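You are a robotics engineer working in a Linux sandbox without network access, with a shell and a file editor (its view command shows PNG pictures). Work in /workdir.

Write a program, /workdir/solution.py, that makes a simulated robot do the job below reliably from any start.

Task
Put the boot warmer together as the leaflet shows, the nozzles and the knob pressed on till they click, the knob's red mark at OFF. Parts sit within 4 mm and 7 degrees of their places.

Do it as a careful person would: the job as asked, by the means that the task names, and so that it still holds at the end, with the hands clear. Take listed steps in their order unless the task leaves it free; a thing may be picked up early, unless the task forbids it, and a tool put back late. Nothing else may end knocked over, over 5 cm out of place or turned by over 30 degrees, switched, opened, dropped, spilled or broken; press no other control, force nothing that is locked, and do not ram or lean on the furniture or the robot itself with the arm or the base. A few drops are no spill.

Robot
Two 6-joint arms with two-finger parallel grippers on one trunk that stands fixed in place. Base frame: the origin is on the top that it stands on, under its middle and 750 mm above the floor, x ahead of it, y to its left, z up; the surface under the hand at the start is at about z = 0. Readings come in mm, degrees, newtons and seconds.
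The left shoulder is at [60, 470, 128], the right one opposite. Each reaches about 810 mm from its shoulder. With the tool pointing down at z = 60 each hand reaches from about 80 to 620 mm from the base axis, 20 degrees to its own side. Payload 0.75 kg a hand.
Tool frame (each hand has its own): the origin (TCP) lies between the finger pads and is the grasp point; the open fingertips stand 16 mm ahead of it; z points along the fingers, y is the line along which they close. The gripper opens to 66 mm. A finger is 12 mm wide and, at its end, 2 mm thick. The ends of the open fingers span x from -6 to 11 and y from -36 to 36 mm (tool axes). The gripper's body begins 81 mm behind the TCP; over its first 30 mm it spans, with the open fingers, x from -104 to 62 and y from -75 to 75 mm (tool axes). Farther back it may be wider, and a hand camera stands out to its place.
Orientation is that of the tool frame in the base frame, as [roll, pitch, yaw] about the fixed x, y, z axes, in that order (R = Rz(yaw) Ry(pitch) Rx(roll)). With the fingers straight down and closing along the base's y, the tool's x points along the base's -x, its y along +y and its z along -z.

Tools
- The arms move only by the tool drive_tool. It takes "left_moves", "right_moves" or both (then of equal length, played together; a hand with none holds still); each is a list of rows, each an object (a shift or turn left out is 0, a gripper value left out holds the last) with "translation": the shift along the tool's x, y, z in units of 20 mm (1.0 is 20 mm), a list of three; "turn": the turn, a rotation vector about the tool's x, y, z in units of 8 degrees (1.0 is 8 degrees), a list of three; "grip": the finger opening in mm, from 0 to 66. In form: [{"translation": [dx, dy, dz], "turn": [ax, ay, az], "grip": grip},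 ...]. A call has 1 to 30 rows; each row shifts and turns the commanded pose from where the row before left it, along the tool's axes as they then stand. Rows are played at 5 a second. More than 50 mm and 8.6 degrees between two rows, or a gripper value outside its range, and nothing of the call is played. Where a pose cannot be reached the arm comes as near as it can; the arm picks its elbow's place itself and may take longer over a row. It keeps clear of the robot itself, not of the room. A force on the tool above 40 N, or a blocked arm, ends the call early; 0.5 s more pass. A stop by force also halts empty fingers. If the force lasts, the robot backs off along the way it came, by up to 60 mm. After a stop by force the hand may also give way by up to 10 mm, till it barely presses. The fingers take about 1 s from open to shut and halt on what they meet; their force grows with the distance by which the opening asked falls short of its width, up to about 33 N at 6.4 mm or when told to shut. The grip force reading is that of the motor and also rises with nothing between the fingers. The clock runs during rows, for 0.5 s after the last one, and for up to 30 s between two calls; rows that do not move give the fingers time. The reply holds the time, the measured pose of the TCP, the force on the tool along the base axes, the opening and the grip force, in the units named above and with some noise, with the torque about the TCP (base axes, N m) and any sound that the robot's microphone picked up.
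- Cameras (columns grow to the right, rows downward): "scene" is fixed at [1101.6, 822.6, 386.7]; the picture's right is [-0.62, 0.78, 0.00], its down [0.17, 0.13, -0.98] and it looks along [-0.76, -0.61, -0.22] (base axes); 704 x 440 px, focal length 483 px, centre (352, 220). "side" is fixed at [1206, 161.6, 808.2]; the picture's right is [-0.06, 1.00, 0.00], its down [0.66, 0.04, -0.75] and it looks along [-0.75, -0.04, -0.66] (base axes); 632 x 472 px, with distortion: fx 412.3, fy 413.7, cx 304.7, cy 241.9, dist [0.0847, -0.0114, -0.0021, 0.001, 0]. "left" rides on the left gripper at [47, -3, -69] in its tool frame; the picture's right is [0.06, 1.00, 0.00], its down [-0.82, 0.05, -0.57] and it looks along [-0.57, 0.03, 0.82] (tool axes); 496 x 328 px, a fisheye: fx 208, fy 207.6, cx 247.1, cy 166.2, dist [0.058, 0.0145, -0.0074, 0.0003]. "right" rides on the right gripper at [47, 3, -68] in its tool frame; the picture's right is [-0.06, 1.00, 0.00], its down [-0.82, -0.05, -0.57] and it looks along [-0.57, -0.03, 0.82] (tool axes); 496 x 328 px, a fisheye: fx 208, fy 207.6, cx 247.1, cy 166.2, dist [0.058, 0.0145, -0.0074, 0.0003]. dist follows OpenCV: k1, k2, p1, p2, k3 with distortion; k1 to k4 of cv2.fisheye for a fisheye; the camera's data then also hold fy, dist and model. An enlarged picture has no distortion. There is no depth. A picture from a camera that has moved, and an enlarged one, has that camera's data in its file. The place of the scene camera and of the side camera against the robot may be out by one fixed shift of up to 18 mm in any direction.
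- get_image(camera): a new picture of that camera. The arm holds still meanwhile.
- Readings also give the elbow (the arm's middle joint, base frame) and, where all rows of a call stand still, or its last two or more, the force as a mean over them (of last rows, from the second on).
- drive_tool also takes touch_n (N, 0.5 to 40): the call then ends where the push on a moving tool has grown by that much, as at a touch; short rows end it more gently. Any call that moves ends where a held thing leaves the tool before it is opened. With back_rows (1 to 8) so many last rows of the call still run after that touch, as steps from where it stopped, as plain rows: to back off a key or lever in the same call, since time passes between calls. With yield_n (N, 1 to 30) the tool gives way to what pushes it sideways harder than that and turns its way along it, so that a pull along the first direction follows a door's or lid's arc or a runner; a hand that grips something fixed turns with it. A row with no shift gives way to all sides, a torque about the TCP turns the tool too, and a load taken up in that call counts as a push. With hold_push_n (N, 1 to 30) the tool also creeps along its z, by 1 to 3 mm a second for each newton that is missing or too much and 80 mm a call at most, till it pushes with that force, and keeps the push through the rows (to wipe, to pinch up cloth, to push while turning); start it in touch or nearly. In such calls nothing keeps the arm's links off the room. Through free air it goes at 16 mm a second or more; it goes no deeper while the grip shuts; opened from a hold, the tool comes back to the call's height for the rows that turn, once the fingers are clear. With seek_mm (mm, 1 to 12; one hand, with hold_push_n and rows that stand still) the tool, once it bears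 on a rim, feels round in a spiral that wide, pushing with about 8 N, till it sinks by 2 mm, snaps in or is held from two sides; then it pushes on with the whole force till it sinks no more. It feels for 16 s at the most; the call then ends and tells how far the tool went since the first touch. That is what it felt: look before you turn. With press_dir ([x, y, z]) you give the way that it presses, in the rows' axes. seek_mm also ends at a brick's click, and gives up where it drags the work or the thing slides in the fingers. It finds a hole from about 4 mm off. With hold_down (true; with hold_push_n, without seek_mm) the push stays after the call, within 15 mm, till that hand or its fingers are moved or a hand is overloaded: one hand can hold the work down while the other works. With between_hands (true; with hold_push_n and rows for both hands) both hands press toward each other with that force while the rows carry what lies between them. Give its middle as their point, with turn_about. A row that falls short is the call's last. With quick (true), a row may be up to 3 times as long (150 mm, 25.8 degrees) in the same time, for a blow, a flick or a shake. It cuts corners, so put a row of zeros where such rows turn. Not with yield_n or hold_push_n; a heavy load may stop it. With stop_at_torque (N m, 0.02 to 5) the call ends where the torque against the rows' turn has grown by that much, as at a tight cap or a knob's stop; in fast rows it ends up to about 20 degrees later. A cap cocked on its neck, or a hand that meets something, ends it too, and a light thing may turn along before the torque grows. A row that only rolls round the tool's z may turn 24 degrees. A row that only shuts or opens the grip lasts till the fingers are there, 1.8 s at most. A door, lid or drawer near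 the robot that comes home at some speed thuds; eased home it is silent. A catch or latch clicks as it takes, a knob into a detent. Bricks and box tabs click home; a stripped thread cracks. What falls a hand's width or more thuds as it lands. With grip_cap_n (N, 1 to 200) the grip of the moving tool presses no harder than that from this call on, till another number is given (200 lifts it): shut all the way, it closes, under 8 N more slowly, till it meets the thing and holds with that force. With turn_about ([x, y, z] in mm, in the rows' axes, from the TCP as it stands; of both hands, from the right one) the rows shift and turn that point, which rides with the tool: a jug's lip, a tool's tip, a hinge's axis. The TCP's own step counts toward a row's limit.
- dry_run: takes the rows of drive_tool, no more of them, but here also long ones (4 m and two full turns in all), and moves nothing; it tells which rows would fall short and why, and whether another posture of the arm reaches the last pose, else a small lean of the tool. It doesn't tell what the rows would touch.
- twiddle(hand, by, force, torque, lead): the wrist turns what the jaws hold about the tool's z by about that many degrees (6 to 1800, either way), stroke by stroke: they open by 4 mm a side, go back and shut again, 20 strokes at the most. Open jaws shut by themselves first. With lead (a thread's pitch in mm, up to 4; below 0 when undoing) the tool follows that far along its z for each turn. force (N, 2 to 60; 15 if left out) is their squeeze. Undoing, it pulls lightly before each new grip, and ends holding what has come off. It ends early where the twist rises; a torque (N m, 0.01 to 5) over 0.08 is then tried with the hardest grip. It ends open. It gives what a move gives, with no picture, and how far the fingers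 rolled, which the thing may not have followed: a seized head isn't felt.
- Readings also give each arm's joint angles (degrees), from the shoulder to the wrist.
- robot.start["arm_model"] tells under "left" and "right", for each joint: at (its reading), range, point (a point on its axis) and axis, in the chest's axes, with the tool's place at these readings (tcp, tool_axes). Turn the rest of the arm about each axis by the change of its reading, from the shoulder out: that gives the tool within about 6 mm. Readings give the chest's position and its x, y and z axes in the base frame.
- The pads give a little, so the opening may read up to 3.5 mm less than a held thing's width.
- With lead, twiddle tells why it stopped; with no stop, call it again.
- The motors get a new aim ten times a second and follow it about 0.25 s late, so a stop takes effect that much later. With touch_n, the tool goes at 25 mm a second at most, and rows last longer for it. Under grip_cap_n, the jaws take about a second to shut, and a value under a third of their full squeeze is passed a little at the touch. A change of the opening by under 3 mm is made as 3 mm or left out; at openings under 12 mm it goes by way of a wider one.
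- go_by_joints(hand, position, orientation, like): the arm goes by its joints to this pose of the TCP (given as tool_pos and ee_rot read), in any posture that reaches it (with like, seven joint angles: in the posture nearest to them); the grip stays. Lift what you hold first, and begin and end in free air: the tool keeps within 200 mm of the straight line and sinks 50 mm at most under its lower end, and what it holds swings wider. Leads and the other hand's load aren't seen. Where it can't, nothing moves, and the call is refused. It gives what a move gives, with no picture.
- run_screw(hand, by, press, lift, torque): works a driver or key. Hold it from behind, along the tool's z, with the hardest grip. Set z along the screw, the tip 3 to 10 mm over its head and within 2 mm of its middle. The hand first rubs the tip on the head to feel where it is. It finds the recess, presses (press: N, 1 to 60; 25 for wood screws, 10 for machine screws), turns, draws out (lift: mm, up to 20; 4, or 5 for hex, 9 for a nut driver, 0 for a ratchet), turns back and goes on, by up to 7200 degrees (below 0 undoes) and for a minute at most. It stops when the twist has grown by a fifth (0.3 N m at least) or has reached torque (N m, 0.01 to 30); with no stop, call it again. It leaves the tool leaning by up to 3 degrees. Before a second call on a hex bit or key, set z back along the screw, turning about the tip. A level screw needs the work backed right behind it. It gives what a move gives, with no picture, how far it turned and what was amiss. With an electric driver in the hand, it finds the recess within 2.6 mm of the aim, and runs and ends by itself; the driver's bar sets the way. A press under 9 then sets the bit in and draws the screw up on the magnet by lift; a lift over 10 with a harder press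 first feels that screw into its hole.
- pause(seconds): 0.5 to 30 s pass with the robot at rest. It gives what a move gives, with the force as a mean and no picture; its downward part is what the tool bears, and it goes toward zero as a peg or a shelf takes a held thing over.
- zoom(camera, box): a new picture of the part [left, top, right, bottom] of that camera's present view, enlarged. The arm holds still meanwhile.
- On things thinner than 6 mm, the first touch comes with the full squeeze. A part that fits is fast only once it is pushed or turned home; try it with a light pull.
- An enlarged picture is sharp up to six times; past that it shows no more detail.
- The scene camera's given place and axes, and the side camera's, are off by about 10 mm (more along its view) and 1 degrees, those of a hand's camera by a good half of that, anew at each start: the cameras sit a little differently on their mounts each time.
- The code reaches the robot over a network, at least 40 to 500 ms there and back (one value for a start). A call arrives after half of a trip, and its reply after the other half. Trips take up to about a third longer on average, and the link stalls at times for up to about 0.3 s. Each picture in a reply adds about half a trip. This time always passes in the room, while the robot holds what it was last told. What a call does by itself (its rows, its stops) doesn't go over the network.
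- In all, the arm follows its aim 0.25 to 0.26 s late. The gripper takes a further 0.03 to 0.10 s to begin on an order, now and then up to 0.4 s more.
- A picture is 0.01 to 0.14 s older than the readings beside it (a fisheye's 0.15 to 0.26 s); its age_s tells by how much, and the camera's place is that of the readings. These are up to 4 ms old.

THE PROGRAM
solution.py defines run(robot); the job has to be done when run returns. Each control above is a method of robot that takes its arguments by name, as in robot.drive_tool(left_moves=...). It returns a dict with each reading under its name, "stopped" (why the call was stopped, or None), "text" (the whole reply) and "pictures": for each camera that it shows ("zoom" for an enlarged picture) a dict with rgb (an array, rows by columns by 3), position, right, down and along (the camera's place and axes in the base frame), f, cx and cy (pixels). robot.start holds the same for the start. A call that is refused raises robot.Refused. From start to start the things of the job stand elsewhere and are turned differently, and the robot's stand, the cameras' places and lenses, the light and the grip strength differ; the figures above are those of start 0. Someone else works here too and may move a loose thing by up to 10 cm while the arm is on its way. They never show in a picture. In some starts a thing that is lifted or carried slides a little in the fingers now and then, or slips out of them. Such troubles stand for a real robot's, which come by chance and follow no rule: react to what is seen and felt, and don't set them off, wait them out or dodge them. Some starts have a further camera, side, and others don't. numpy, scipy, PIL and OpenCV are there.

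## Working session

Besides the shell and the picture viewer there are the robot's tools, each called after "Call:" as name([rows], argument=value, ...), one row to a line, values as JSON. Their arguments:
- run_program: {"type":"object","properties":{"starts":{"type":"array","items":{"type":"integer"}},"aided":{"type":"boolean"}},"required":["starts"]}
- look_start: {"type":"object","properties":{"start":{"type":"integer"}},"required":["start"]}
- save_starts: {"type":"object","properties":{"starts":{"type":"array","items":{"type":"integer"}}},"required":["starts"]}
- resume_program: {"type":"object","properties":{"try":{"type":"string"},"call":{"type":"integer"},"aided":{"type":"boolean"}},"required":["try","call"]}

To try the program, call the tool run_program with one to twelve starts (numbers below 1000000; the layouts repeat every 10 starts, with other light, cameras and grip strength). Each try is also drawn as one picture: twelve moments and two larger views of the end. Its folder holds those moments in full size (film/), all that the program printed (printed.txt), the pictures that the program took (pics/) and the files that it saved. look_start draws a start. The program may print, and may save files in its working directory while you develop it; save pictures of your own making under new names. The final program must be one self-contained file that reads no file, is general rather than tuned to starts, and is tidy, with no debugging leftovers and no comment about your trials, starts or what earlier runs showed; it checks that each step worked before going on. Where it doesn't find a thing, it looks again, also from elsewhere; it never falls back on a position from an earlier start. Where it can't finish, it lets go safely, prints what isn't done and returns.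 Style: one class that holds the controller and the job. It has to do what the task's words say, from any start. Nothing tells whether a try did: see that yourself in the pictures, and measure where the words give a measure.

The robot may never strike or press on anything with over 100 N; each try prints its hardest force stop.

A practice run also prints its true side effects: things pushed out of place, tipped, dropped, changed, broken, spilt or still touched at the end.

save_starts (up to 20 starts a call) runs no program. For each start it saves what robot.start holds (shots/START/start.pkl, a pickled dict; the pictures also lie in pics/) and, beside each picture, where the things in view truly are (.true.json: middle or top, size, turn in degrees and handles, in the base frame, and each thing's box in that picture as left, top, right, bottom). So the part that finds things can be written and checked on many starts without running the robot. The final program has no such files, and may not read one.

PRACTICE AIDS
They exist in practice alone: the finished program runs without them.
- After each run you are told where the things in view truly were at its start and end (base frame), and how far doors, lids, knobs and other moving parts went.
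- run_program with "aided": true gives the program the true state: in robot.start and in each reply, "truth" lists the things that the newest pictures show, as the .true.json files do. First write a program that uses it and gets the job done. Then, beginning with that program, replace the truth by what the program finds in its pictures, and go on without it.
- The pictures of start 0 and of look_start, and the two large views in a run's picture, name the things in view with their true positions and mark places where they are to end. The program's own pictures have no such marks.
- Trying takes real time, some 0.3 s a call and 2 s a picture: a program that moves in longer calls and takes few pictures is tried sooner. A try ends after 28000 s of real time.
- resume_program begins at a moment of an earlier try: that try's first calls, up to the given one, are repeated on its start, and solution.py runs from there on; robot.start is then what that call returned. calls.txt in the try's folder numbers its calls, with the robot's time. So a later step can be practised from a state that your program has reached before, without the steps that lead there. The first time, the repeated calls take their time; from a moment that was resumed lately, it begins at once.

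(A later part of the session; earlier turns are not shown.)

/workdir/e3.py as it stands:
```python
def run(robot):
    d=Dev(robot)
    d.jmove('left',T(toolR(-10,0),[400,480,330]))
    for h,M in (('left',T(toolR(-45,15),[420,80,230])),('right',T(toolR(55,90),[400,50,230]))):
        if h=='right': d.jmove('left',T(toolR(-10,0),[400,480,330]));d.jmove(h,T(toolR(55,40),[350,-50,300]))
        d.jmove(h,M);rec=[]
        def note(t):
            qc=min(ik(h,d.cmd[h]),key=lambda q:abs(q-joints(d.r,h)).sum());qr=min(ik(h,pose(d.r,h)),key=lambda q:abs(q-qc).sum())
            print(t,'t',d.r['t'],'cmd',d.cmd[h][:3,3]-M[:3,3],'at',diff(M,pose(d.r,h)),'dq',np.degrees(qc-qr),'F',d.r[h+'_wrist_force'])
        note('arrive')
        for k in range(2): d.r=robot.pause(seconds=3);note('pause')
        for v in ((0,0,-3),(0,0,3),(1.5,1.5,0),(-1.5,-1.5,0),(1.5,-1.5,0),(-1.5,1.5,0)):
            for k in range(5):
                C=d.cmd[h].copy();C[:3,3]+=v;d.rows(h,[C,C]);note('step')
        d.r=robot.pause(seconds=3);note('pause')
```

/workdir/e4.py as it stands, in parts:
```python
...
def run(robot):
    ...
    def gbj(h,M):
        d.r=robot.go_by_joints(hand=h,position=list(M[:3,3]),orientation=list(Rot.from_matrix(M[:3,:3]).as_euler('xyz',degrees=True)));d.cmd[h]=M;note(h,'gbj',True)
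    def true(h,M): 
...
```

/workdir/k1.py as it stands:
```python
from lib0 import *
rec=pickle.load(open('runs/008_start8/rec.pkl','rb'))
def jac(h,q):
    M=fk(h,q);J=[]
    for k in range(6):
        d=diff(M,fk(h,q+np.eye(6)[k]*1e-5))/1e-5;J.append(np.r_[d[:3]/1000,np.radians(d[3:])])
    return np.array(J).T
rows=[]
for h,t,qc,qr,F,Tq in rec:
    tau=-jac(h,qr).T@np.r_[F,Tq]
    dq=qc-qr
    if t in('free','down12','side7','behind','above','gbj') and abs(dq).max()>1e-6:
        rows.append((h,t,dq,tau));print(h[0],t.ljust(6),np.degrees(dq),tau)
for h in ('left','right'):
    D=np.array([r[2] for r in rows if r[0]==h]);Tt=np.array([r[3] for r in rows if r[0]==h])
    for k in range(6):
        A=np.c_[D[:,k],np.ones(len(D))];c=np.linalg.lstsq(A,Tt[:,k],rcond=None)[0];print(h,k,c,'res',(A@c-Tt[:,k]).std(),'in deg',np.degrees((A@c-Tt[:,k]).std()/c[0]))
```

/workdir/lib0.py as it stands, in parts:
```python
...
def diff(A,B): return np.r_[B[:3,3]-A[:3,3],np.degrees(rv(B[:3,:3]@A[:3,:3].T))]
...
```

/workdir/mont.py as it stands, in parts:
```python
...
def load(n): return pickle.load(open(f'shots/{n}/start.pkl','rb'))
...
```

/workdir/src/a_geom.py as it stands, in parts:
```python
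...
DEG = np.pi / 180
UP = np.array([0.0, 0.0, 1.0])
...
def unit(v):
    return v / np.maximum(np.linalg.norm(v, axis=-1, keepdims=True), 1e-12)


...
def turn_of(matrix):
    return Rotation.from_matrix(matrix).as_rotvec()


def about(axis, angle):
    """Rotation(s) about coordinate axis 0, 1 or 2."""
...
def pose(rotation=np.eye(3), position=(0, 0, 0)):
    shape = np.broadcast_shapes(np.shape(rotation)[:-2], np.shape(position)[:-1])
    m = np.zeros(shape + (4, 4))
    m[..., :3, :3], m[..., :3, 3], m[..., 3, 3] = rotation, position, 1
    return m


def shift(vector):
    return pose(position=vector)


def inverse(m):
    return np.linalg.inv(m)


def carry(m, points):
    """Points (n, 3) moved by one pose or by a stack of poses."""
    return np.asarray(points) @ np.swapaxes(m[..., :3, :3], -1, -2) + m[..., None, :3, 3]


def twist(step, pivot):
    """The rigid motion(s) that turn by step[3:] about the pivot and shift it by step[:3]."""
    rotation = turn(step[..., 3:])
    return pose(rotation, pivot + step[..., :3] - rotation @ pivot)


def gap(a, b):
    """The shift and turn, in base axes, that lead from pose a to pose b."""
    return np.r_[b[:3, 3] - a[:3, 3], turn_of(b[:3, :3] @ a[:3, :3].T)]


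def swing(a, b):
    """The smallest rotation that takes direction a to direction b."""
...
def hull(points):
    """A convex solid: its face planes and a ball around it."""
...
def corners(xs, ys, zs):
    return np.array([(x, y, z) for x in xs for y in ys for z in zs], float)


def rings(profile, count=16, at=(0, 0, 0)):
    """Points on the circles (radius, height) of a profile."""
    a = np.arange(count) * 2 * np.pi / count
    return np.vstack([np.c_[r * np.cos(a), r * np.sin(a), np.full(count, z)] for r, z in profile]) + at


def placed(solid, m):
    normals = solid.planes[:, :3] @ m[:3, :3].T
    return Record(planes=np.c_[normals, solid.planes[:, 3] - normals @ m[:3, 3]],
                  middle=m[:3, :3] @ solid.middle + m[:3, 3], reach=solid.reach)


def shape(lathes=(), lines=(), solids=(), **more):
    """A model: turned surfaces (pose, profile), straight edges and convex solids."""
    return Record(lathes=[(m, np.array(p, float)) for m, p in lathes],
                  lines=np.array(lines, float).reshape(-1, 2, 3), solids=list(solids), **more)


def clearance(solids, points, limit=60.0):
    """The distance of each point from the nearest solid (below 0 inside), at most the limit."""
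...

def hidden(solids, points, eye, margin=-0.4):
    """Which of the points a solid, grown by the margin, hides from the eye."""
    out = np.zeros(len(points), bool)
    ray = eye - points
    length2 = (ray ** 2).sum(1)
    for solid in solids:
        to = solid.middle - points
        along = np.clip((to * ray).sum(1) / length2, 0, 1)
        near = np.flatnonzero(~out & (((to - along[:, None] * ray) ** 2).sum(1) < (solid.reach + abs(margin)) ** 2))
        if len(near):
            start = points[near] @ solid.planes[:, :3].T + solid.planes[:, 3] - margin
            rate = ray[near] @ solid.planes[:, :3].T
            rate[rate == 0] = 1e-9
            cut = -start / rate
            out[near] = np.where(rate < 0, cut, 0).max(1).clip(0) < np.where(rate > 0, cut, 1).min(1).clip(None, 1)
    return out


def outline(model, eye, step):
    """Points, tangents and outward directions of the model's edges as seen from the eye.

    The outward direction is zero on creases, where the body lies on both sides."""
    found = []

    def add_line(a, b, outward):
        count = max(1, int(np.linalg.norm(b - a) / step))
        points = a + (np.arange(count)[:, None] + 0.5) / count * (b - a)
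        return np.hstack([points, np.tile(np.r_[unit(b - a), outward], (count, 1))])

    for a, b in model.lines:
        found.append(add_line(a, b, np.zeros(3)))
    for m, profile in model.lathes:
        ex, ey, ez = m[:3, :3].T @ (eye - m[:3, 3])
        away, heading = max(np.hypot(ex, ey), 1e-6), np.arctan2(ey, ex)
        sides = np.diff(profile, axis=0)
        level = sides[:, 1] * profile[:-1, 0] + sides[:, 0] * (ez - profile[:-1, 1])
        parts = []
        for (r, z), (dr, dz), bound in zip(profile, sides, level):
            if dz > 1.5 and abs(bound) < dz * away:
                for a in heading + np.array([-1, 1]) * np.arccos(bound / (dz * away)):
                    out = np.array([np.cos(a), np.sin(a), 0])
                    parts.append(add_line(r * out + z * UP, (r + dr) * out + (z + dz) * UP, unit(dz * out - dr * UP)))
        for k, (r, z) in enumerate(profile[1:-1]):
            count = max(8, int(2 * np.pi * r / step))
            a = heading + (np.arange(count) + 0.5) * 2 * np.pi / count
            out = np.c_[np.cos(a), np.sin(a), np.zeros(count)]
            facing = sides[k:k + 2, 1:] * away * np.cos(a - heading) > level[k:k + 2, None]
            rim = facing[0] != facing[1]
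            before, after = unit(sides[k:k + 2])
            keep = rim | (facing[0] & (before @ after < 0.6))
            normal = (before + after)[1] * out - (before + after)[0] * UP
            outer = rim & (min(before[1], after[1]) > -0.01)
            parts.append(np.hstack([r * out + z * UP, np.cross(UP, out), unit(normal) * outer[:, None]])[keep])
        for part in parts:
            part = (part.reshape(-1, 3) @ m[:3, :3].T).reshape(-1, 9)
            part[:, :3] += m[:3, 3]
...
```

View /workdir/tmp/a.jpg

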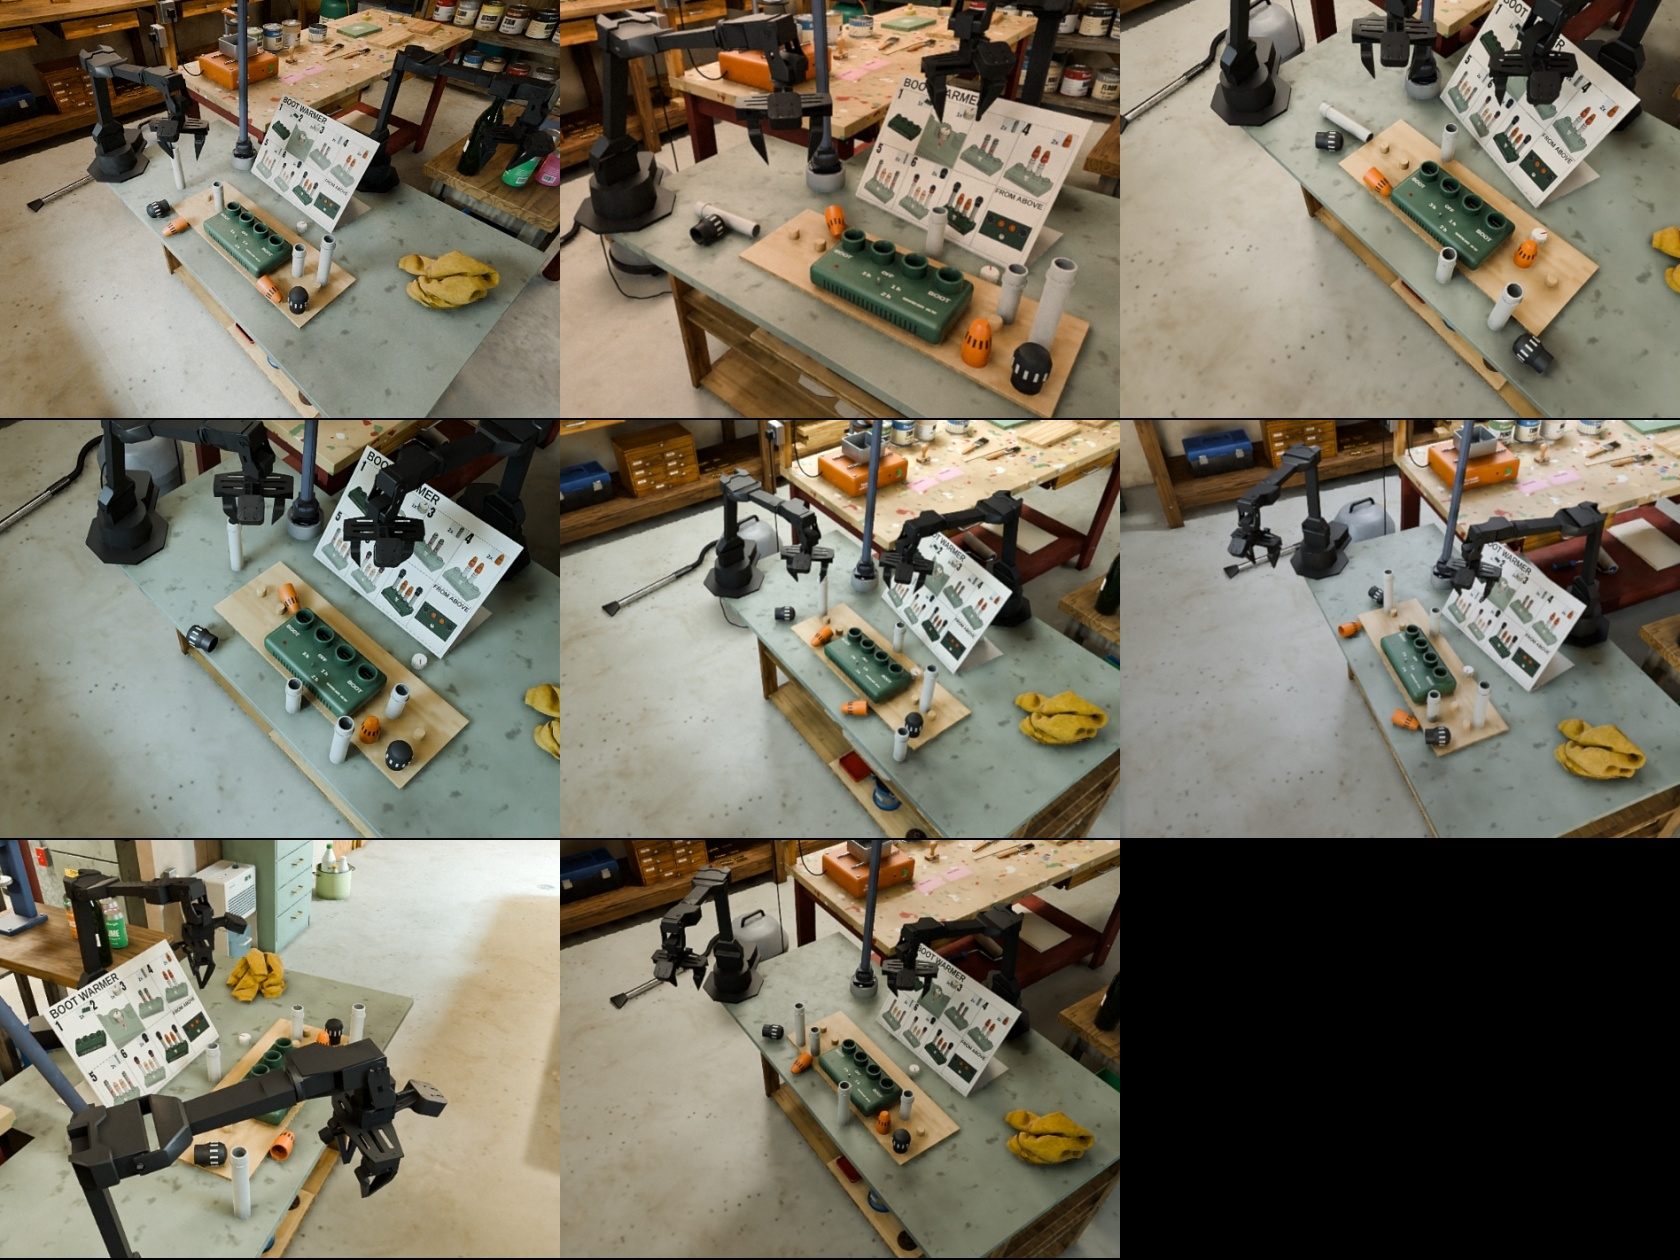

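```bash
cd /workdir && cat > src/b_models.py <<'E'


# ---------------------------------------------------------------- the things of the job

def thing(model, at=np.eye(4), **more):
    return Record(model=model, pose=at, **more)


def solids_of(things):
    return [placed(solid, t.pose) for t in things for solid in t.model.solids]


def turned(name, profile, pieces, **more):
    """A round part, upright on its lower rim. The pieces are the convex stretches of its profile."""
    profile = np.array(profile, float)
    length, radius = profile[:, 1].max(), profile[:, 0].max()
    outer = profile[pieces[0][0]:pieces[-1][1] + 1]
    heights = np.linspace(0, length, int(length / 11) + 2)
    skin = rings(np.vstack([outer, np.c_[np.interp(heights, outer[:, 1], outer[:, 0]), heights]]), 10)
    return shape([(np.eye(4), profile)], solids=[hull(rings(profile[a:b + 1])) for a, b in pieces],
                 name=name, length=length, radius=radius, outer=outer, skin=skin, **more)


def tube(name, length, grips):
    collar = length - 26
    return turned(name, [(13, 2), (13, 0), (16, 0), (16, collar), (18.6, collar), (18.6, collar + 6),
                         (16, collar + 6), (16, length), (13, length), (13, length - 2)],
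                  [(2, 3), (4, 5), (6, 7)], grips=grips, width=32, tint="pale", lean=1.0, clicks=False)


KNOB = turned("knob", [(0, 0), (15.7, 0), (15.7, 18.5), (14.6, 20), (0, 20)], [(1, 3)],
              grips=(12,), width=31.5, tint="pale", lean=0.0, clicks=True)
SHORT_TUBE = tube("short tube", 105, (58, 45))
LONG_TUBE = tube("long tube", 165, (70, 85, 55, 110))
MITTEN_NOZZLE = turned("mitten nozzle", [(17.5, 2), (17.5, 0), (20.4, 0), (20.4, 28), (13, 68), (8, 74), (0, 74)],
                       [(2, 5)], grips=(19,), width=40.8, tint="orange", lean=-10.5, clicks=True)
BOOT_NOZZLE = turned("boot nozzle", [(17.5, 2), (17.5, 0), (20.4, 0), (20.4, 20), (25, 32), (25, 50), (20, 62),
                                     (8, 67), (0, 67)],
                     [(2, 3), (3, 7)], grips=(42,), width=50, tint="dark", lean=0.0, clicks=True)
KIT = (KNOB, SHORT_TUBE, SHORT_TUBE, MITTEN_NOZZLE, MITTEN_NOZZLE, LONG_TUBE, LONG_TUBE, BOOT_NOZZLE, BOOT_NOZZLE)

BOARD_TOP = 9.0
BASE_TOP, SOCKET_TOP, SOCKET_FLOOR, SHAFT_TOP, KNOB_SEAT = 48.0, 73.0, 48.0, 61.5, 49.0
INNER_SOCKETS, OUTER_SOCKETS = ((-32, 28), (32, 28)), ((-96, 28), (96, 28))
SHAFT = (0, -38)
SPIGOT = 20.0


def base_model():
    """The warmer's base: origin under its middle, x along its length, y from the dial to the sockets."""
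    round_off = 10
    inner = corners((-120, 120), (-60, 60), (13, BASE_TOP - round_off))
    lathes = [(pose(swing(UP, unit(a - b)), b), [(round_off, 0), (round_off, np.linalg.norm(a - b))])
              for i, a in enumerate(inner) for b in inner[:i] if (a != b).sum() == 1]
    ball = unit(np.array([c for c in corners(*[(-1, 0, 1)] * 3) if c.any()])) * round_off
    solids = [hull((inner[:, None] + ball).reshape(-1, 3))]
    for x, y in INNER_SOCKETS + OUTER_SOCKETS:
        lathes.append((shift((x, y, 0)), [(22.7, BASE_TOP), (22.7, SOCKET_TOP), (18, SOCKET_TOP),
                                          (17.5, SOCKET_TOP - 3)]))
        solids.append(hull(rings([(22.7, BASE_TOP), (22.7, SOCKET_TOP - 1)], at=(x, y, 0))))
    lathes.append((shift(SHAFT + (0,)), [(3, BASE_TOP), (3, SHAFT_TOP), (0, SHAFT_TOP)]))
    lathes.append((shift((-85, -42, 0)), [(3.7, BASE_TOP), (3.7, BASE_TOP + 1.3), (0, BASE_TOP + 1.3)]))
    return shape(lathes, solids=solids, name="base", tint="green", spots=corners((-80, 0, 80), (-50, -15), (BASE_TOP,)))


def loop(points):
    return [(points[i - 1], points[i]) for i in range(len(points))]


def board_model():
    """The parts board, with its origin in the middle of its top."""
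    top = np.array([(-300, -110, 0), (300, -110, 0), (300, 110, 0), (-300, 110, 0)], float)
    foot = top - BOARD_TOP * UP
    return shape(lines=loop(top) + loop(foot), solids=[hull(np.vstack([top, foot]))], name="board")


def leaflet_model():
    """The leaflet on its leaning stand, facing its own -y."""
    face = np.array([(-210, -96, 2), (210, -96, 2), (210, 42, 264), (-210, 42, 264)], float)
    foot = corners((-210, 210), (-96, 97), (0, 4))
    return shape(lines=loop(face), solids=[hull(np.vstack([face, foot]))], name="leaflet", tint="pale",
                 spots=face.mean(0) + 0.85 * (face - face.mean(0)))


BASE, BOARD, LEAFLET = base_model(), board_model(), leaflet_model()
BOARD_FROM_BASE = shift((0, 30, 0))
E
cat > src/c_arm.py <<'E'


# ---------------------------------------------------------------- the arm

ELBOW = np.array([59.5, 0.0, 300.0])
FOREARM, HAND, OPEN = 300.0, 199.8, 66.0
JOINT_LOW = np.array([-120, -98, 18, -166, 11, -166]) * DEG
JOINT_HIGH = np.array([120, 65, 165, 166, 120, 166]) * DEG
JOINT_SIGNS = {"left": np.array([-1, 1, 1, -1, 1, -1]), "right": np.ones(6)}
LENS = np.array([47.0, 0.0, -68.0])
FINGER = np.array([[(x, y, z) for x in xs for y in ys] for z, xs, ys in
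                   ((16, (-1.9, 8.3), (0, 0.9)), (-48, (-25.7, 21.4), (6.6, 29)), (-70, (-25.7, 21.4), (6.6, 29)))])
HAND_BLOCKS = [corners((-32, 32), (-75, 75), (-95, -70)), corners((-30, 24), (-22, 22), (-200, -95)),
               corners((40, 62), (-9, 9), (-92, -66)),
               np.array([(x, y, z) for x, z in ((-103, -100), (-118, -126), (-57, -126), (-70, -153))
                         for y in (-22, 22)], float),
               np.array([(x, y, z) for x, z in ((-30, -90), (-30, -115), (-80, -112), (-64, -140))
                         for y in (-22, 22)], float)]
UPPER_ARM_SOLID = hull(corners((-35, 60), (-35, 35), (0, 335)))
FOREARM_SOLID = hull(corners((-35, 35), (-35, 35), (-30, 330)))
HAND_SOLIDS = [hull(block) for block in HAND_BLOCKS]


def links(shoulder, q):
    """The poses of upper arm, forearm and tool at joint angles q (..., 6)."""
    swivel = about(2, q[..., 0])
    upper, fore = swivel @ about(1, q[..., 1]), swivel @ about(1, q[..., 1] + q[..., 2])
    elbow = shoulder + upper @ ELBOW
    tool = fore @ about(2, q[..., 3]) @ about(1, q[..., 4]) @ about(2, q[..., 5])
    return pose(upper, shoulder), pose(fore, elbow), pose(tool, elbow + FOREARM * fore[..., 2] + HAND * tool[..., 2])


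def tool_pose(shoulder, q):
    return links(shoulder, q)[2]


def posture(shoulder, tool):
    """The joint angles (elbow up, wrist bent down) for tool poses; out of reach, the arm is stretched."""
    wrist = tool[..., :3, 3] - HAND * tool[..., :3, 2] - shoulder
    upper, slant = np.linalg.norm(ELBOW), np.arctan2(ELBOW[0], ELBOW[2])
    bend = np.arccos(np.clip(((wrist ** 2).sum(-1) - upper ** 2 - FOREARM ** 2) / (2 * upper * FOREARM), -1, 1))
    swivel = np.arctan2(wrist[..., 1], wrist[..., 0])
    lift = (np.arctan2(np.hypot(wrist[..., 0], wrist[..., 1]), wrist[..., 2]) - slant
            - np.arctan2(FOREARM * np.sin(bend), upper + FOREARM * np.cos(bend)))
    rest = np.swapaxes(about(2, swivel) @ about(1, lift + bend + slant), -1, -2) @ tool[..., :3, :3]
    return np.stack([swivel, lift, bend + slant, np.arctan2(rest[..., 1, 2], rest[..., 0, 2]),
                     np.arccos(np.clip(rest[..., 2, 2], -1, 1)), np.arctan2(rest[..., 2, 1], -rest[..., 2, 0])], -1)


def leeway(q):
    """How far, in degrees, the tightest joint is from the end of its working range."""
    return np.minimum(q - JOINT_LOW, JOINT_HIGH - q).min(-1) / DEG


def jacobian(shoulder, q):
    here = tool_pose(shoulder, q)
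    return np.array([gap(here, there) for there in tool_pose(shoulder, q + 1e-5 * np.eye(6))]).T / 1e-5


def block_skin(block, step):
    """Points on the faces of a six-sided block, given by its eight corners."""
    block = np.reshape(block, (2, 2, 2, 3))
    spans = [np.linalg.norm(np.diff(block, axis=k), axis=-1).max() for k in range(3)]
    grid = corners(*[np.linspace(0, 1, int(span / step) + 2) for span in spans])
    grid = grid[((grid == 0) | (grid == 1)).any(1)]
    u, v, w = (np.c_[1 - g, g] for g in grid.T)
    return np.einsum("ni,nj,nk,ijkc->nc", u, v, w, block)


def finger_skin():
    neck = FINGER[0] + 0.4 * (FINGER[1] - FINGER[0])
    return np.vstack([block_skin([FINGER[0], neck], 11), block_skin([neck, FINGER[1]], 19),
                      block_skin(FINGER[1:], 24)])


FINGER_SKIN = np.unique(finger_skin(), axis=0)
BODY_SKIN = np.vstack([block_skin(block, 24) for block in HAND_BLOCKS])


def both_fingers(points, opening):
    one = points + (0, opening / 2, 0)
    return one, one * (1, -1, 1)


def hand_skin(opening):
    return np.vstack(both_fingers(FINGER_SKIN, opening) + (BODY_SKIN,))


def fingers_model(opening):
    fingers = both_fingers(FINGER, opening)
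    return shape(lines=[line for f in fingers for line in [(f[0, 0], f[0, 2]), *zip(f[0], f[1])]],
                 solids=[hull(f.reshape(-1, 3)) for f in fingers])


def arm_solids(shoulder, q, opening):
    upper, fore, tool = links(shoulder, q)
    return [placed(UPPER_ARM_SOLID, upper), placed(FOREARM_SOLID, fore)] + \
        [placed(solid, tool) for solid in HAND_SOLIDS + fingers_model(opening).solids]


def arm_room(shoulder, q, skin, solids):
    """The least distance of the arm, with these points in its tool frame, from the table and the solids."""
    _, fore, tool = links(shoulder, q)
    points = carry(tool, skin)
    spine = carry(fore, np.linspace(0, FOREARM, 9)[:, None] * UP)
    return np.minimum(np.minimum(clearance(solids, points), points[..., 2]).min(-1),
                      clearance(solids, spine, 100.0).min(-1) - 42)


def pointing(heading, tilt, roll=0.0):
    """Tool axes with the fingers tilted from straight down toward the heading, the camera underneath."""
    return about(2, heading) @ about(1, np.pi - tilt) @ about(2, roll)
E
cat > src/d_vision.py <<'E'


# ---------------------------------------------------------------- pictures

def camera_pose(picture):
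    u, _, w = np.linalg.svd(np.array([picture["right"], picture["down"], picture["along"]]).T)
    return pose(u @ w, picture["position"])


def lens_pixel(picture, rays):
    """Where rays, in the camera's axes, fall in a camera's plain picture, with its distortion."""
    k = picture.get("dist", np.zeros(4))
    off = np.linalg.norm(rays[..., :2], axis=-1, keepdims=True)
    if picture.get("model") == "fisheye":
        r = np.arctan2(off, rays[..., 2:])
    else:
        r = np.minimum(off / np.maximum(rays[..., 2:], 1e-6), 1.5)
    return (picture["cx"], picture["cy"]) + \
        picture["f"] * unit(rays[..., :2]) * r * (1 + k[0] * r ** 2 + k[1] * r ** 4)


def make_view(picture, correction, blockers):
    """An enlarged picture with its camera's true pose, and the solids of the robot that may hide things."""
    light = np.sqrt(picture["rgb"].astype(np.float32) + 40) / 6
    grey = cv2.GaussianBlur(light.mean(2), (0, 0), 0.7)
    colour = 1.3 * cv2.GaussianBlur(light[..., ::2] - light[..., 1:2], (0, 0), 1.0)
    read = camera_pose(picture)
    return Record(rgb=picture["rgb"], layers=np.dstack([grey, colour]), size=np.array(grey.shape[::-1]), maps={},
                  f=picture["f"], centre=np.array([picture["cx"], picture["cy"]]) - 0.5,
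                  read=read, pose=correction @ read, blockers=blockers)


def project(view, points):
    local = (points - view.pose[:3, 3]) @ view.pose[:3, :3]
    return view.centre + view.f * local[..., :2] / np.maximum(local[..., 2:], 1e-3)


def inside(view, pixels, border=2):
    return ((pixels > border) & (pixels < view.size - 1 - border)).all(-1)


def seen(view, points, solids=()):
    return inside(view, project(view, points)) & ~hidden(view.blockers + list(solids), points, view.pose[:3, 3])


def sample(image, pixels, *layer):
    """The image's values at the pixels, and zero outside it."""
    x, y = (pixels[..., 0] + 0.5).astype(np.int32), (pixels[..., 1] + 0.5).astype(np.int32)
    height, width = image.shape[-2:]
    return image[layer + (y.clip(0, height - 1), x.clip(0, width - 1))] * \
        ((x >= 0) & (y >= 0) & (x < width) & (y < height))


def edge_map(view, blur):
    """For twelve directions across an edge, how much each pixel's neighbourhood looks like such an edge."""
    if blur not in view.maps:
        smooth = min(2.0, 0.3 * blur)
        layers = cv2.GaussianBlur(view.layers, (0, 0), smooth) if blur > 2 else view.layers
        gx, gy = (cv2.Sobel(layers, cv2.CV_32F, *order) * max(1, smooth + 0.3) / 8 for order in ((1, 0), (0, 1)))
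        xx, xy, yy = (gx * gx).sum(2), (gx * gy).sum(2), (gy * gy).sum(2)
        spread = np.ones((2 * max(1, int(blur / 2)) - 1,) * 2, np.uint8)
        maps = []
        for angle in np.arange(12) * np.pi / 12:
            c, s = float(np.cos(angle)), float(np.sin(angle))
            across = np.maximum(c * c * xx + 2 * c * s * xy + s * s * yy, 0)
            edge = np.maximum(np.sqrt(across) - 1.5 * np.sqrt(np.maximum(xx + yy - across, 0)), 0) ** 2
            edge = cv2.GaussianBlur(cv2.dilate(edge / (edge + 0.03 ** 2), spread), (0, 0), blur / 2)
            maps.append(edge - 0.5 * cv2.blur(edge, (int(blur * 8) | 1,) * 2))
        view.maps[blur] = np.stack(maps)
    return view.maps[blur]


def tint_map(view, tint):
    """How well each pixel's colour fits a tint, from 0 to 1, after the camera's colour cast is taken out."""
    if tint not in view.maps:
        rgb = np.log(cv2.GaussianBlur(view.rgb.astype(np.float32), (0, 0), 1.5) + 12)
        some = rgb[::4, ::4].reshape(-1, 3)
        bright = some[some.mean(1) > np.percentile(some.mean(1), 60)]
        rgb -= np.median(bright[bright[:, 0] - bright[:, 2] <= np.median(bright[:, 0] - bright[:, 2])], axis=0)
        red, blue, level = rgb[..., 0] - rgb[..., 1], rgb[..., 2] - rgb[..., 1], rgb.mean(2)
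        fit = {"orange": np.minimum((red - 0.25) / 0.2, (-blue - 0.15) / 0.2),
               "green": np.minimum((0.02 - red) / 0.15, (-level - 0.2) / 0.3),
               "dark": np.minimum((-level - 0.55) / 0.4, (0.45 - np.hypot(red, blue)) / 0.2),
               "pale": np.minimum((level + 0.9) / 0.5, (0.36 - np.hypot(red - 0.04, blue)) / 0.14)}[tint]
        view.maps[tint] = fit.clip(0, 1)
    return view.maps[tint]


def direction_bin(normals):
    return np.round(np.arctan2(normals[..., 1], normals[..., 0]) * 12 / np.pi).astype(np.int32) % 12


def visible_edges(view, things, others, spacing):
    """Points on the things' edges that the view should show, their pixels and the directions across them."""
    eye, found = view.pose[:3, 3], []
    for t in things:
        local = carry(inverse(t.pose), [eye])[0]
        points, tangents = outline(t.model, local, spacing * np.linalg.norm(local) / view.f)
        found.append(np.hstack([carry(t.pose, points), tangents @ t.pose[:3, :3].T]))
    found = np.vstack(found)
    found = found[inside(view, project(view, found[:, :3]))]
    found = found[~hidden(solids_of(things) + list(others), found[:, :3], eye, -0.4)]
    found = found[~hidden(view.blockers, found[:, :3], eye, 1.0)]
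    points, pixels = found[:, :3], project(view, found[:, :3])
    along = unit(project(view, points + 0.1 * found[:, 3:]) - pixels)
    return points, pixels, along[:, ::-1] * (-1, 1)


def edge_offsets(view, pixels, normals, reach):
    """The offsets and strengths of the picture's edges on a line across each predicted edge point."""
    steps = np.arange(-reach - 1, reach + 1.01, 0.5)
    line = pixels[:, None] + steps[:, None] * normals[:, None]
    cuts = [(line + side * (normals[:, None, ::-1] * (1, -1))).astype(np.float32) for side in (-1.5, 0, 1.5)]
    values = sum(cv2.remap(view.layers, cut, None, cv2.INTER_LINEAR, borderMode=cv2.BORDER_REPLICATE) for cut in cuts)
    slope = np.linalg.norm(values[:, 2:] - values[:, :-2], axis=2) / 3
    before, slope, after = slope[:, :-2], slope[:, 1:-1], slope[:, 2:]
    peak = (slope >= before) & (slope > after)
    finer = 0.25 * (before - after) / np.minimum(before - 2 * slope + after, -1e-9)
    return steps[2:-2] + peak * finer, peak * slope ** 2 / (slope ** 2 + 0.03 ** 2)


def moved(things, motion):
    return [thing(t.model, motion @ t.pose) for t in things]


def motion_in(frame, step):
    """The rigid motion(s) that shift and turn by a step given in a frame's own axes."""
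    return frame @ twist(step, np.zeros(3)) @ inverse(frame)


def pixel_rates(view, points, pixels, frame, spread):
    """How the points' pixels move, per spread, with each of the six motions of a frame."""
    nudged = project(view, carry(motion_in(frame, np.diag(spread) * 1e-4), points))
    return np.moveaxis(nudged - pixels, 0, -1) / 1e-4


def rough_fit(views, things, frame, spread, others=(), blurs=(10, 5, 2.5)):
    """Searches, within the spread, for the motion that lays the things' edges on those in the views."""
    rng, tests = np.random.default_rng(0), []
    for view in views:
        points, pixels, normals = visible_edges(view, things, others, 12)
        if len(points):
            tests.append((view, points, direction_bin(normals), pixel_rates(view, points, pixels, frame, spread)))
    if not tests:
        return np.eye(4)
    rates = np.vstack([test[3] for test in tests])
    effect, axes = np.linalg.eigh(np.einsum("nij,nik->jk", rates, rates) / len(rates))
    steps = rng.normal(size=(2500, 6)) * rng.uniform(0.3, 1.3, (2500, 1))
    for blur in blurs:
        for shrink in (1.0, 1.5, 2.0):
            motions = motion_in(frame, steps * spread)
            score = sum(sample(edge_map(view, blur), project(view, carry(motions, points)), bins).sum(1)
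                        for view, points, bins, _ in tests) / len(rates) - 0.002 * (steps ** 2).sum(1)
            best = steps[np.argsort(-score)[:20]]
            scatter = np.minimum(0.5, 0.6 * blur / shrink / np.sqrt(effect.clip(1e-9)))
            steps = np.repeat(best, 30, 0) + rng.normal(size=(600, 6)) * scatter @ axes.T
            steps[::30] = best
    return motion_in(frame, best[0] * spread)


def fine_fit(views, things, frame, spread, others=(), start=np.eye(4), widths=(3, 1.5, 0.8)):
    """Refines such a motion. Tells too which share of the edges was found, and how sure the motion is."""
    local = inverse(frame) @ start @ frame
    step = np.r_[local[:3, 3], turn_of(local[:3, :3])] / spread
    fit = Record(motion=start, score=0.0, count=0, sureness=np.eye(6))
    for width in widths:
        found = []
        for view in views:
            points, pixels, normals = visible_edges(view, moved(things, fit.motion), others, 6)
            if len(points):
                rates = pixel_rates(view, points, pixels, fit.motion @ frame, spread)
                found.append((np.einsum("ni,nij->nj", normals, rates),
                              *edge_offsets(view, pixels, normals, int(3 * width + 2))))
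        if not found:
            break
        rates, offsets, strengths = (np.vstack(part) for part in zip(*found))
        change = np.zeros(6)
        for _ in range(8):
            match = strengths * np.exp(-0.5 * ((offsets - (rates @ change)[:, None]) / width) ** 2)
            total = match.sum(1)
            weighted = rates.T * (total / (total + 0.15) / (2 * width) ** 2)
            sureness = weighted @ rates + np.eye(6)
            change = np.linalg.solve(sureness, weighted @ ((match * offsets).sum(1) / (total + 1e-9)) - step)
        step += change
        fit = Record(motion=fit.motion @ motion_in(frame, change * spread), score=total.clip(0, 1).mean(),
                     count=len(total), sureness=sureness)
    return fit


def full_fit(views, things, frame, spread, others=(), blurs=(10, 5, 2.5)):
    return fine_fit(views, things, frame, spread, others, rough_fit(views, things, frame, spread, others, blurs))


def spread_of(shifts, turns):
    return np.r_[np.ones(3) * shifts, np.ones(3) * turns * DEG]


def sweep(views, model, height, middle, blur, keep=4):
    """The likeliest level poses of a large thing within 450 mm of the middle."""
    reach = np.arange(-450, 451, 12)
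    places = corners(reach + middle[0], reach + middle[1], (height,))
    found = []
    for yaw in np.arange(0, 360, 6) * DEG:
        rotation, score = about(2, yaw), np.zeros(len(places))
        for view in views:
            eye = (view.pose[:3, 3] - (middle[0], middle[1], height)) @ rotation
            points, tangents = outline(model, eye, 22)
            shown = ~hidden(model.solids, points, eye, -0.4)
            points, tangents = points[shown] @ rotation.T, tangents[shown] @ rotation.T
            centred = points + (middle[0], middle[1], height)
            along = project(view, centred + 0.1 * tangents) - project(view, centred)
            tint = sample(tint_map(view, model.tint), project(view, places[:, None] + model.spots @ rotation.T))
            likely = np.flatnonzero(tint.mean(1) > 0.2)
            edges = sample(edge_map(view, blur), project(view, places[likely, None] + points),
                           direction_bin(along[:, ::-1] * (-1, 1)))
            score[likely] += edges.mean(1) + 0.15 * tint[likely].mean(1)
        found.append((score.max(), pose(rotation, places[score.argmax()])))
    peaks = [f for i, f in enumerate(found) if f[0] > 0 and f[0] >= max(found[i - 1][0], found[(i + 1) % 60][0])]
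    return [at for _, at in sorted(peaks, key=lambda f: -f[0])[:keep]]
E
python3 - <<'E'
s=open('/workdir/src/a_geom.py').read()
i=s.index('def outline(')
s=s[:i]+'''def outline(model, eye, step):
    """Points on the model's edges and silhouettes as seen from the eye, and their tangents."""
    def line(a, b):
        count = max(1, int(np.linalg.norm(b - a) / step))
        return np.c_[a + (np.arange(count)[:, None] + 0.5) / count * (b - a), np.tile(unit(b - a), (count, 1))]

    found = [np.zeros((0, 6))] + [line(a, b) for a, b in model.lines]
    for m, profile in model.lathes:
        ex, ey, ez = m[:3, :3].T @ (eye - m[:3, 3])
        away, heading = max(np.hypot(ex, ey), 1e-6), np.arctan2(ey, ex)
        sides = np.diff(profile, axis=0)
        bounds = sides[:, 1] * profile[:-1, 0] + sides[:, 0] * (ez - profile[:-1, 1])
        parts = [np.zeros((0, 6))]
        for (r, z), (dr, dz), bound in zip(profile, sides, bounds):
            if dz > 2.5 and abs(bound) < dz * away:
                for a in heading + np.array([-1, 1]) * np.arccos(bound / (dz * away)):
                    out = np.array([np.cos(a), np.sin(a), 0])
                    parts.append(line(r * out + z * UP, (r + dr) * out + (z + dz) * UP))
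        for k, (r, z) in enumerate(profile[1:-1]):
            count = max(8, int(2 * np.pi * r / step))
            a = (np.arange(count) + 0.5) * 2 * np.pi / count
            c, s, zero = np.cos(heading + a), np.sin(heading + a), np.zeros(count)
            facing = sides[k:k + 2, 1:] * away * np.cos(a) > bounds[k:k + 2, None]
            sharp = np.dot(*unit(sides[k:k + 2])) < 0.6
            parts.append(np.c_[r * c, r * s, zero + z, -s, c, zero][(facing[0] != facing[1]) | (facing[0] & sharp)])
        parts = np.vstack(parts)
        found.append(np.c_[carry(m, parts[:, :3]), parts[:, 3:] @ m[:3, :3].T])
    found = np.vstack(found)
    return found[:, :3], found[:, 3:]
'''
s=s.replace("def hidden(solids, points, eye, margin=-0.4):","def hidden(solids, points, eye, margin=0.0):")
open('/workdir/src/a_geom.py','w').write(s)
E
mkdir -p old && mv fit0.py ba.py kin0.py grip0.py grip1.py parts0.py t1.py t2.py e1.py e2.py e3.py e4.py k1.py old/
cat > dev.py <<'E'
import sys,pickle,time,json,glob,os
sys.path.insert(0,'/workdir')
for _f in sorted(glob.glob('/workdir/src/*.py')): exec(compile(open(_f).read(),_f,'exec'))
np.set_printoptions(precision=2,suppress=True,linewidth=170)
from mont import sheet
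B=pose(about(2,45*DEG),[442,53,9])
def draw(v,things,others=(),s=2,col=(255,0,255),im=None):
    if im is None: im=cv2.resize(v.rgb[:,:,::-1],None,fx=s,fy=s,interpolation=cv2.INTER_CUBIC)
    if things:
        X,u,n=visible_edges(v,things,others,4)
        for a in (u+0.5)*s-0.5: cv2.circle(im,(int(round(a[0]*8)),int(round(a[1]*8))),5,col,-1,cv2.LINE_AA,3)
    return im
def flat(p):
    p=dict(p)
    if 'dist' in p:
        K=np.array([[p['f'],0,p['cx']],[0,p.get('fy',p['f']),p['cy']],[0,0,1]]);K2=K.copy();K2[1,1]=p['f']
        p['rgb']=cv2.undistort(p['rgb'],K,p['dist'],None,K2)
    return p
def yaw(M): return np.arctan2(M[1,0],M[0,0])/DEG
E
cat > t_base.py <<'E'
from dev import *
ims=[]
for n in range(20):
    if n in(2,17): continue
    s=pickle.load(open(f'shots/{n}/start.pkl','rb'))
    for cam in('scene','side'):
        t=time.time();v=make_view(flat(s['pictures'][cam]),np.eye(4),[]);out=[]
        for at in sweep([v],BASE,BOARD_TOP,(420,0),3):
            th=[thing(BASE,at),thing(BOARD,at@BOARD_FROM_BASE)]
            f=full_fit([v],th[:1],at,spread_of((8,8,3),(1,1,4)),blurs=(5,2.5));out.append((f.score,f.motion@at))
        out.sort(key=lambda o:-o[0])
        print(n,cam,[(round(sc,2),*M[:2,3].round().astype(int).tolist(),round(yaw(M))) for sc,M in out],round(time.time()-t,1))
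E
python3 t_base.py 2>&1 | sed 's/np.float64//g'
```

```text
0 scene [((0.48), -11, -104, -151), ((0.44), 39, -129, -42), ((0.43), 44, -120, -58), ((0.39), 78, -92, 137)] 0.8
0 side [((0.83), 446, 48, 45), ((0.49), 457, 59, -135), ((0.46), 456, 47, 63), ((0.38), 448, 56, -165)] 0.9
1 scene [((0.8), 454, 53, 45), ((0.43), 435, 74, -142), ((0.4), 481, 38, -85), ((0.37), 471, 30, -122)] 1.1
1 side [((0.73), 452, 60, 45), ((0.43), 413, 100, -135), ((0.32), 429, 23, 79), ((0.27), 498, 93, 124)] 1.3
3 scene [((0.76), 433, 68, 44), ((0.6), 399, 107, -136), ((0.46), 526, 31, -101), ((0.44), 473, 55, 67)] 1.4
3 side [((0.77), 417, 47, 45), ((0.4), 419, 51, -136), ((0.37), 329, 46, 136), ((0.33), 503, 45, -53)] 1.4
4 scene [((0.74), 462, 59, 45), ((0.46), 481, 8, -112), ((0.39), 479, 42, -168), ((0.34), 469, 20, -151)] 1.2
4 side [((0.81), 444, 57, 45), ((0.49), 444, 58, -135), ((0.38), 353, 50, 140), ((0.35), 456, 47, -154)] 1.1
5 scene [((0.68), 474, 45, 44), ((0.63), 428, 88, -136), ((0.56), 501, 91, 44), ((0.45), 518, 91, -41)] 1.1
5 side [((0.71), 441, 44, 45), ((0.47), 451, 54, -135), ((0.44), 466, 42, -153), ((0.41), 559, 59, -31)] 1.3
6 scene [((0.65), 434, 38, 45), ((0.46), 345, -44, -112), ((0.41), 422, -61, -59), ((0.36), 442, -47, 142)] 1.1
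6 side [((0.76), 428, 35, 45), ((0.45), 436, 43, -136), ((0.35), 454, 27, -149), ((0.34), 430, 43, -164)] 1.0
7 scene [((0.48), 430, 126, -131), ((0.46), 381, 90, -139), ((0.39), 528, 137, -20), ((0.37), 468, -4, 133)] 1.0
7 side [((0.73), 430, 61, 45), ((0.5), 439, 71, -135), ((0.35), 426, 65, -165), ((0.32), 508, 41, 124)] 1.0
8 scene [((0.54), 437, 44, -136), ((0.5), 450, 134, 81), ((0.42), 448, 148, 21), ((0.35), 431, 87, 42)] 0.8
8 side [((0.59), 474, 96, 44), ((0.42), 416, 70, 78), ((0.42), 443, 65, -136), ((0.38), 549, 65, -33)] 0.9
9 scene [((0.77), 452, 27, 46), ((0.53), 420, 68, -135), ((0.43), 461, 29, -101), ((0.4), 506, -20, 137)] 1.0
9 side [((0.38), 280, 200, 79), ((0.34), 410, -103, -172), ((0.32), 415, -8, 49), ((0.28), 493, 76, -135)] 0.9
10 scene [((0.71), 401, 89, -134), ((0.6), 487, 96, 46), ((0.5), 415, 71, -151), ((0.5), 428, 64, -115)] 1.0
10 side [((0.62), 454, 78, 45), ((0.46), 445, 85, 52), ((0.46), 459, 81, -135), ((0.31), 393, 89, 28)] 0.9
11 scene [((0.85), 434, 50, 46), ((0.56), 392, 89, -134), ((0.37), 498, 111, -14), ((0.32), 515, 111, -52)] 1.1
11 side [((0.66), 439, 66, 44), ((0.42), 447, 73, -135), ((0.39), 461, 61, -153), ((0.37), 451, 146, 123)] 1.4
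12 scene [((0.55), 420, 81, -135), ((0.51), 501, 84, 44), ((0.45), 462, -52, -46), ((0.41), 435, 74, 115)] 1.2
12 side [((0.75), 426, 33, 45), ((0.46), 436, 44, -135), ((0.42), 426, -57, 136), ((0.38), 432, 46, -146)] 1.4
13 scene [((0.63), 360, 91, 48), ((0.62), 306, 129, -135), ((0.49), 353, 78, 126), ((0.48), -21, -424, 15)] 1.1
13 side [((0.78), 451, 28, 45), ((0.45), 451, 28, -135), ((0.37), 361, 22, 137), ((0.37), 475, 17, -147)] 1.0
14 scene [((0.77), 451, 84, 45), ((0.66), 412, 121, -135), ((0.48), 408, 48, 171), ((0.4), 474, 125, -95)] 1.1
14 side [((0.79), 455, 56, 45), ((0.4), 466, 67, -135), ((0.38), 463, 41, -178), ((0.32), 509, 47, -154)] 1.1
15 scene [((0.53), 471, 114, 45), ((0.4), 413, 78, -112), ((0.38), 402, 71, -135), ((0.36), 465, 58, -79)] 1.0
15 side [((0.74), 455, 61, 44), ((0.36), 464, 67, -136), ((0.32), 413, 99, 131), ((0.29), 419, 101, 77)] 1.3
16 scene [((0.5), 309, -42, -115), ((0.5), 22, -452, 23), ((0.49), 330, -63, -79), ((0.49), 341, -7, -135)] 0.8
16 side [((0.72), 424, 40, 45), ((0.54), 425, 40, -135), ((0.37), 352, 44, -48), ((0.36), 546, 92, -41)] 0.9
18 scene [((0.6), 438, 90, 43), ((0.6), 317, 43, -135), ((0.49), 398, 54, 148), ((0.47), 451, 67, 176)] 1.2
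18 side [((0.8), 435, 40, 45), ((0.5), 444, 49, -135), ((0.37), 406, 68, 21), ((0.37), 468, 90, 15)] 0.9
19 scene [((0.55), 385, 66, -135), ((0.44), 412, 45, -151), ((0.44), 408, 45, -118), ((0.43), 477, -19, 138)] 1.0
19 side [((0.77), 431, 39, 45), ((0.44), 446, 55, -135), ((0.39), 549, 60, -27), ((0.34), 452, 105, 5)] 0.9
```

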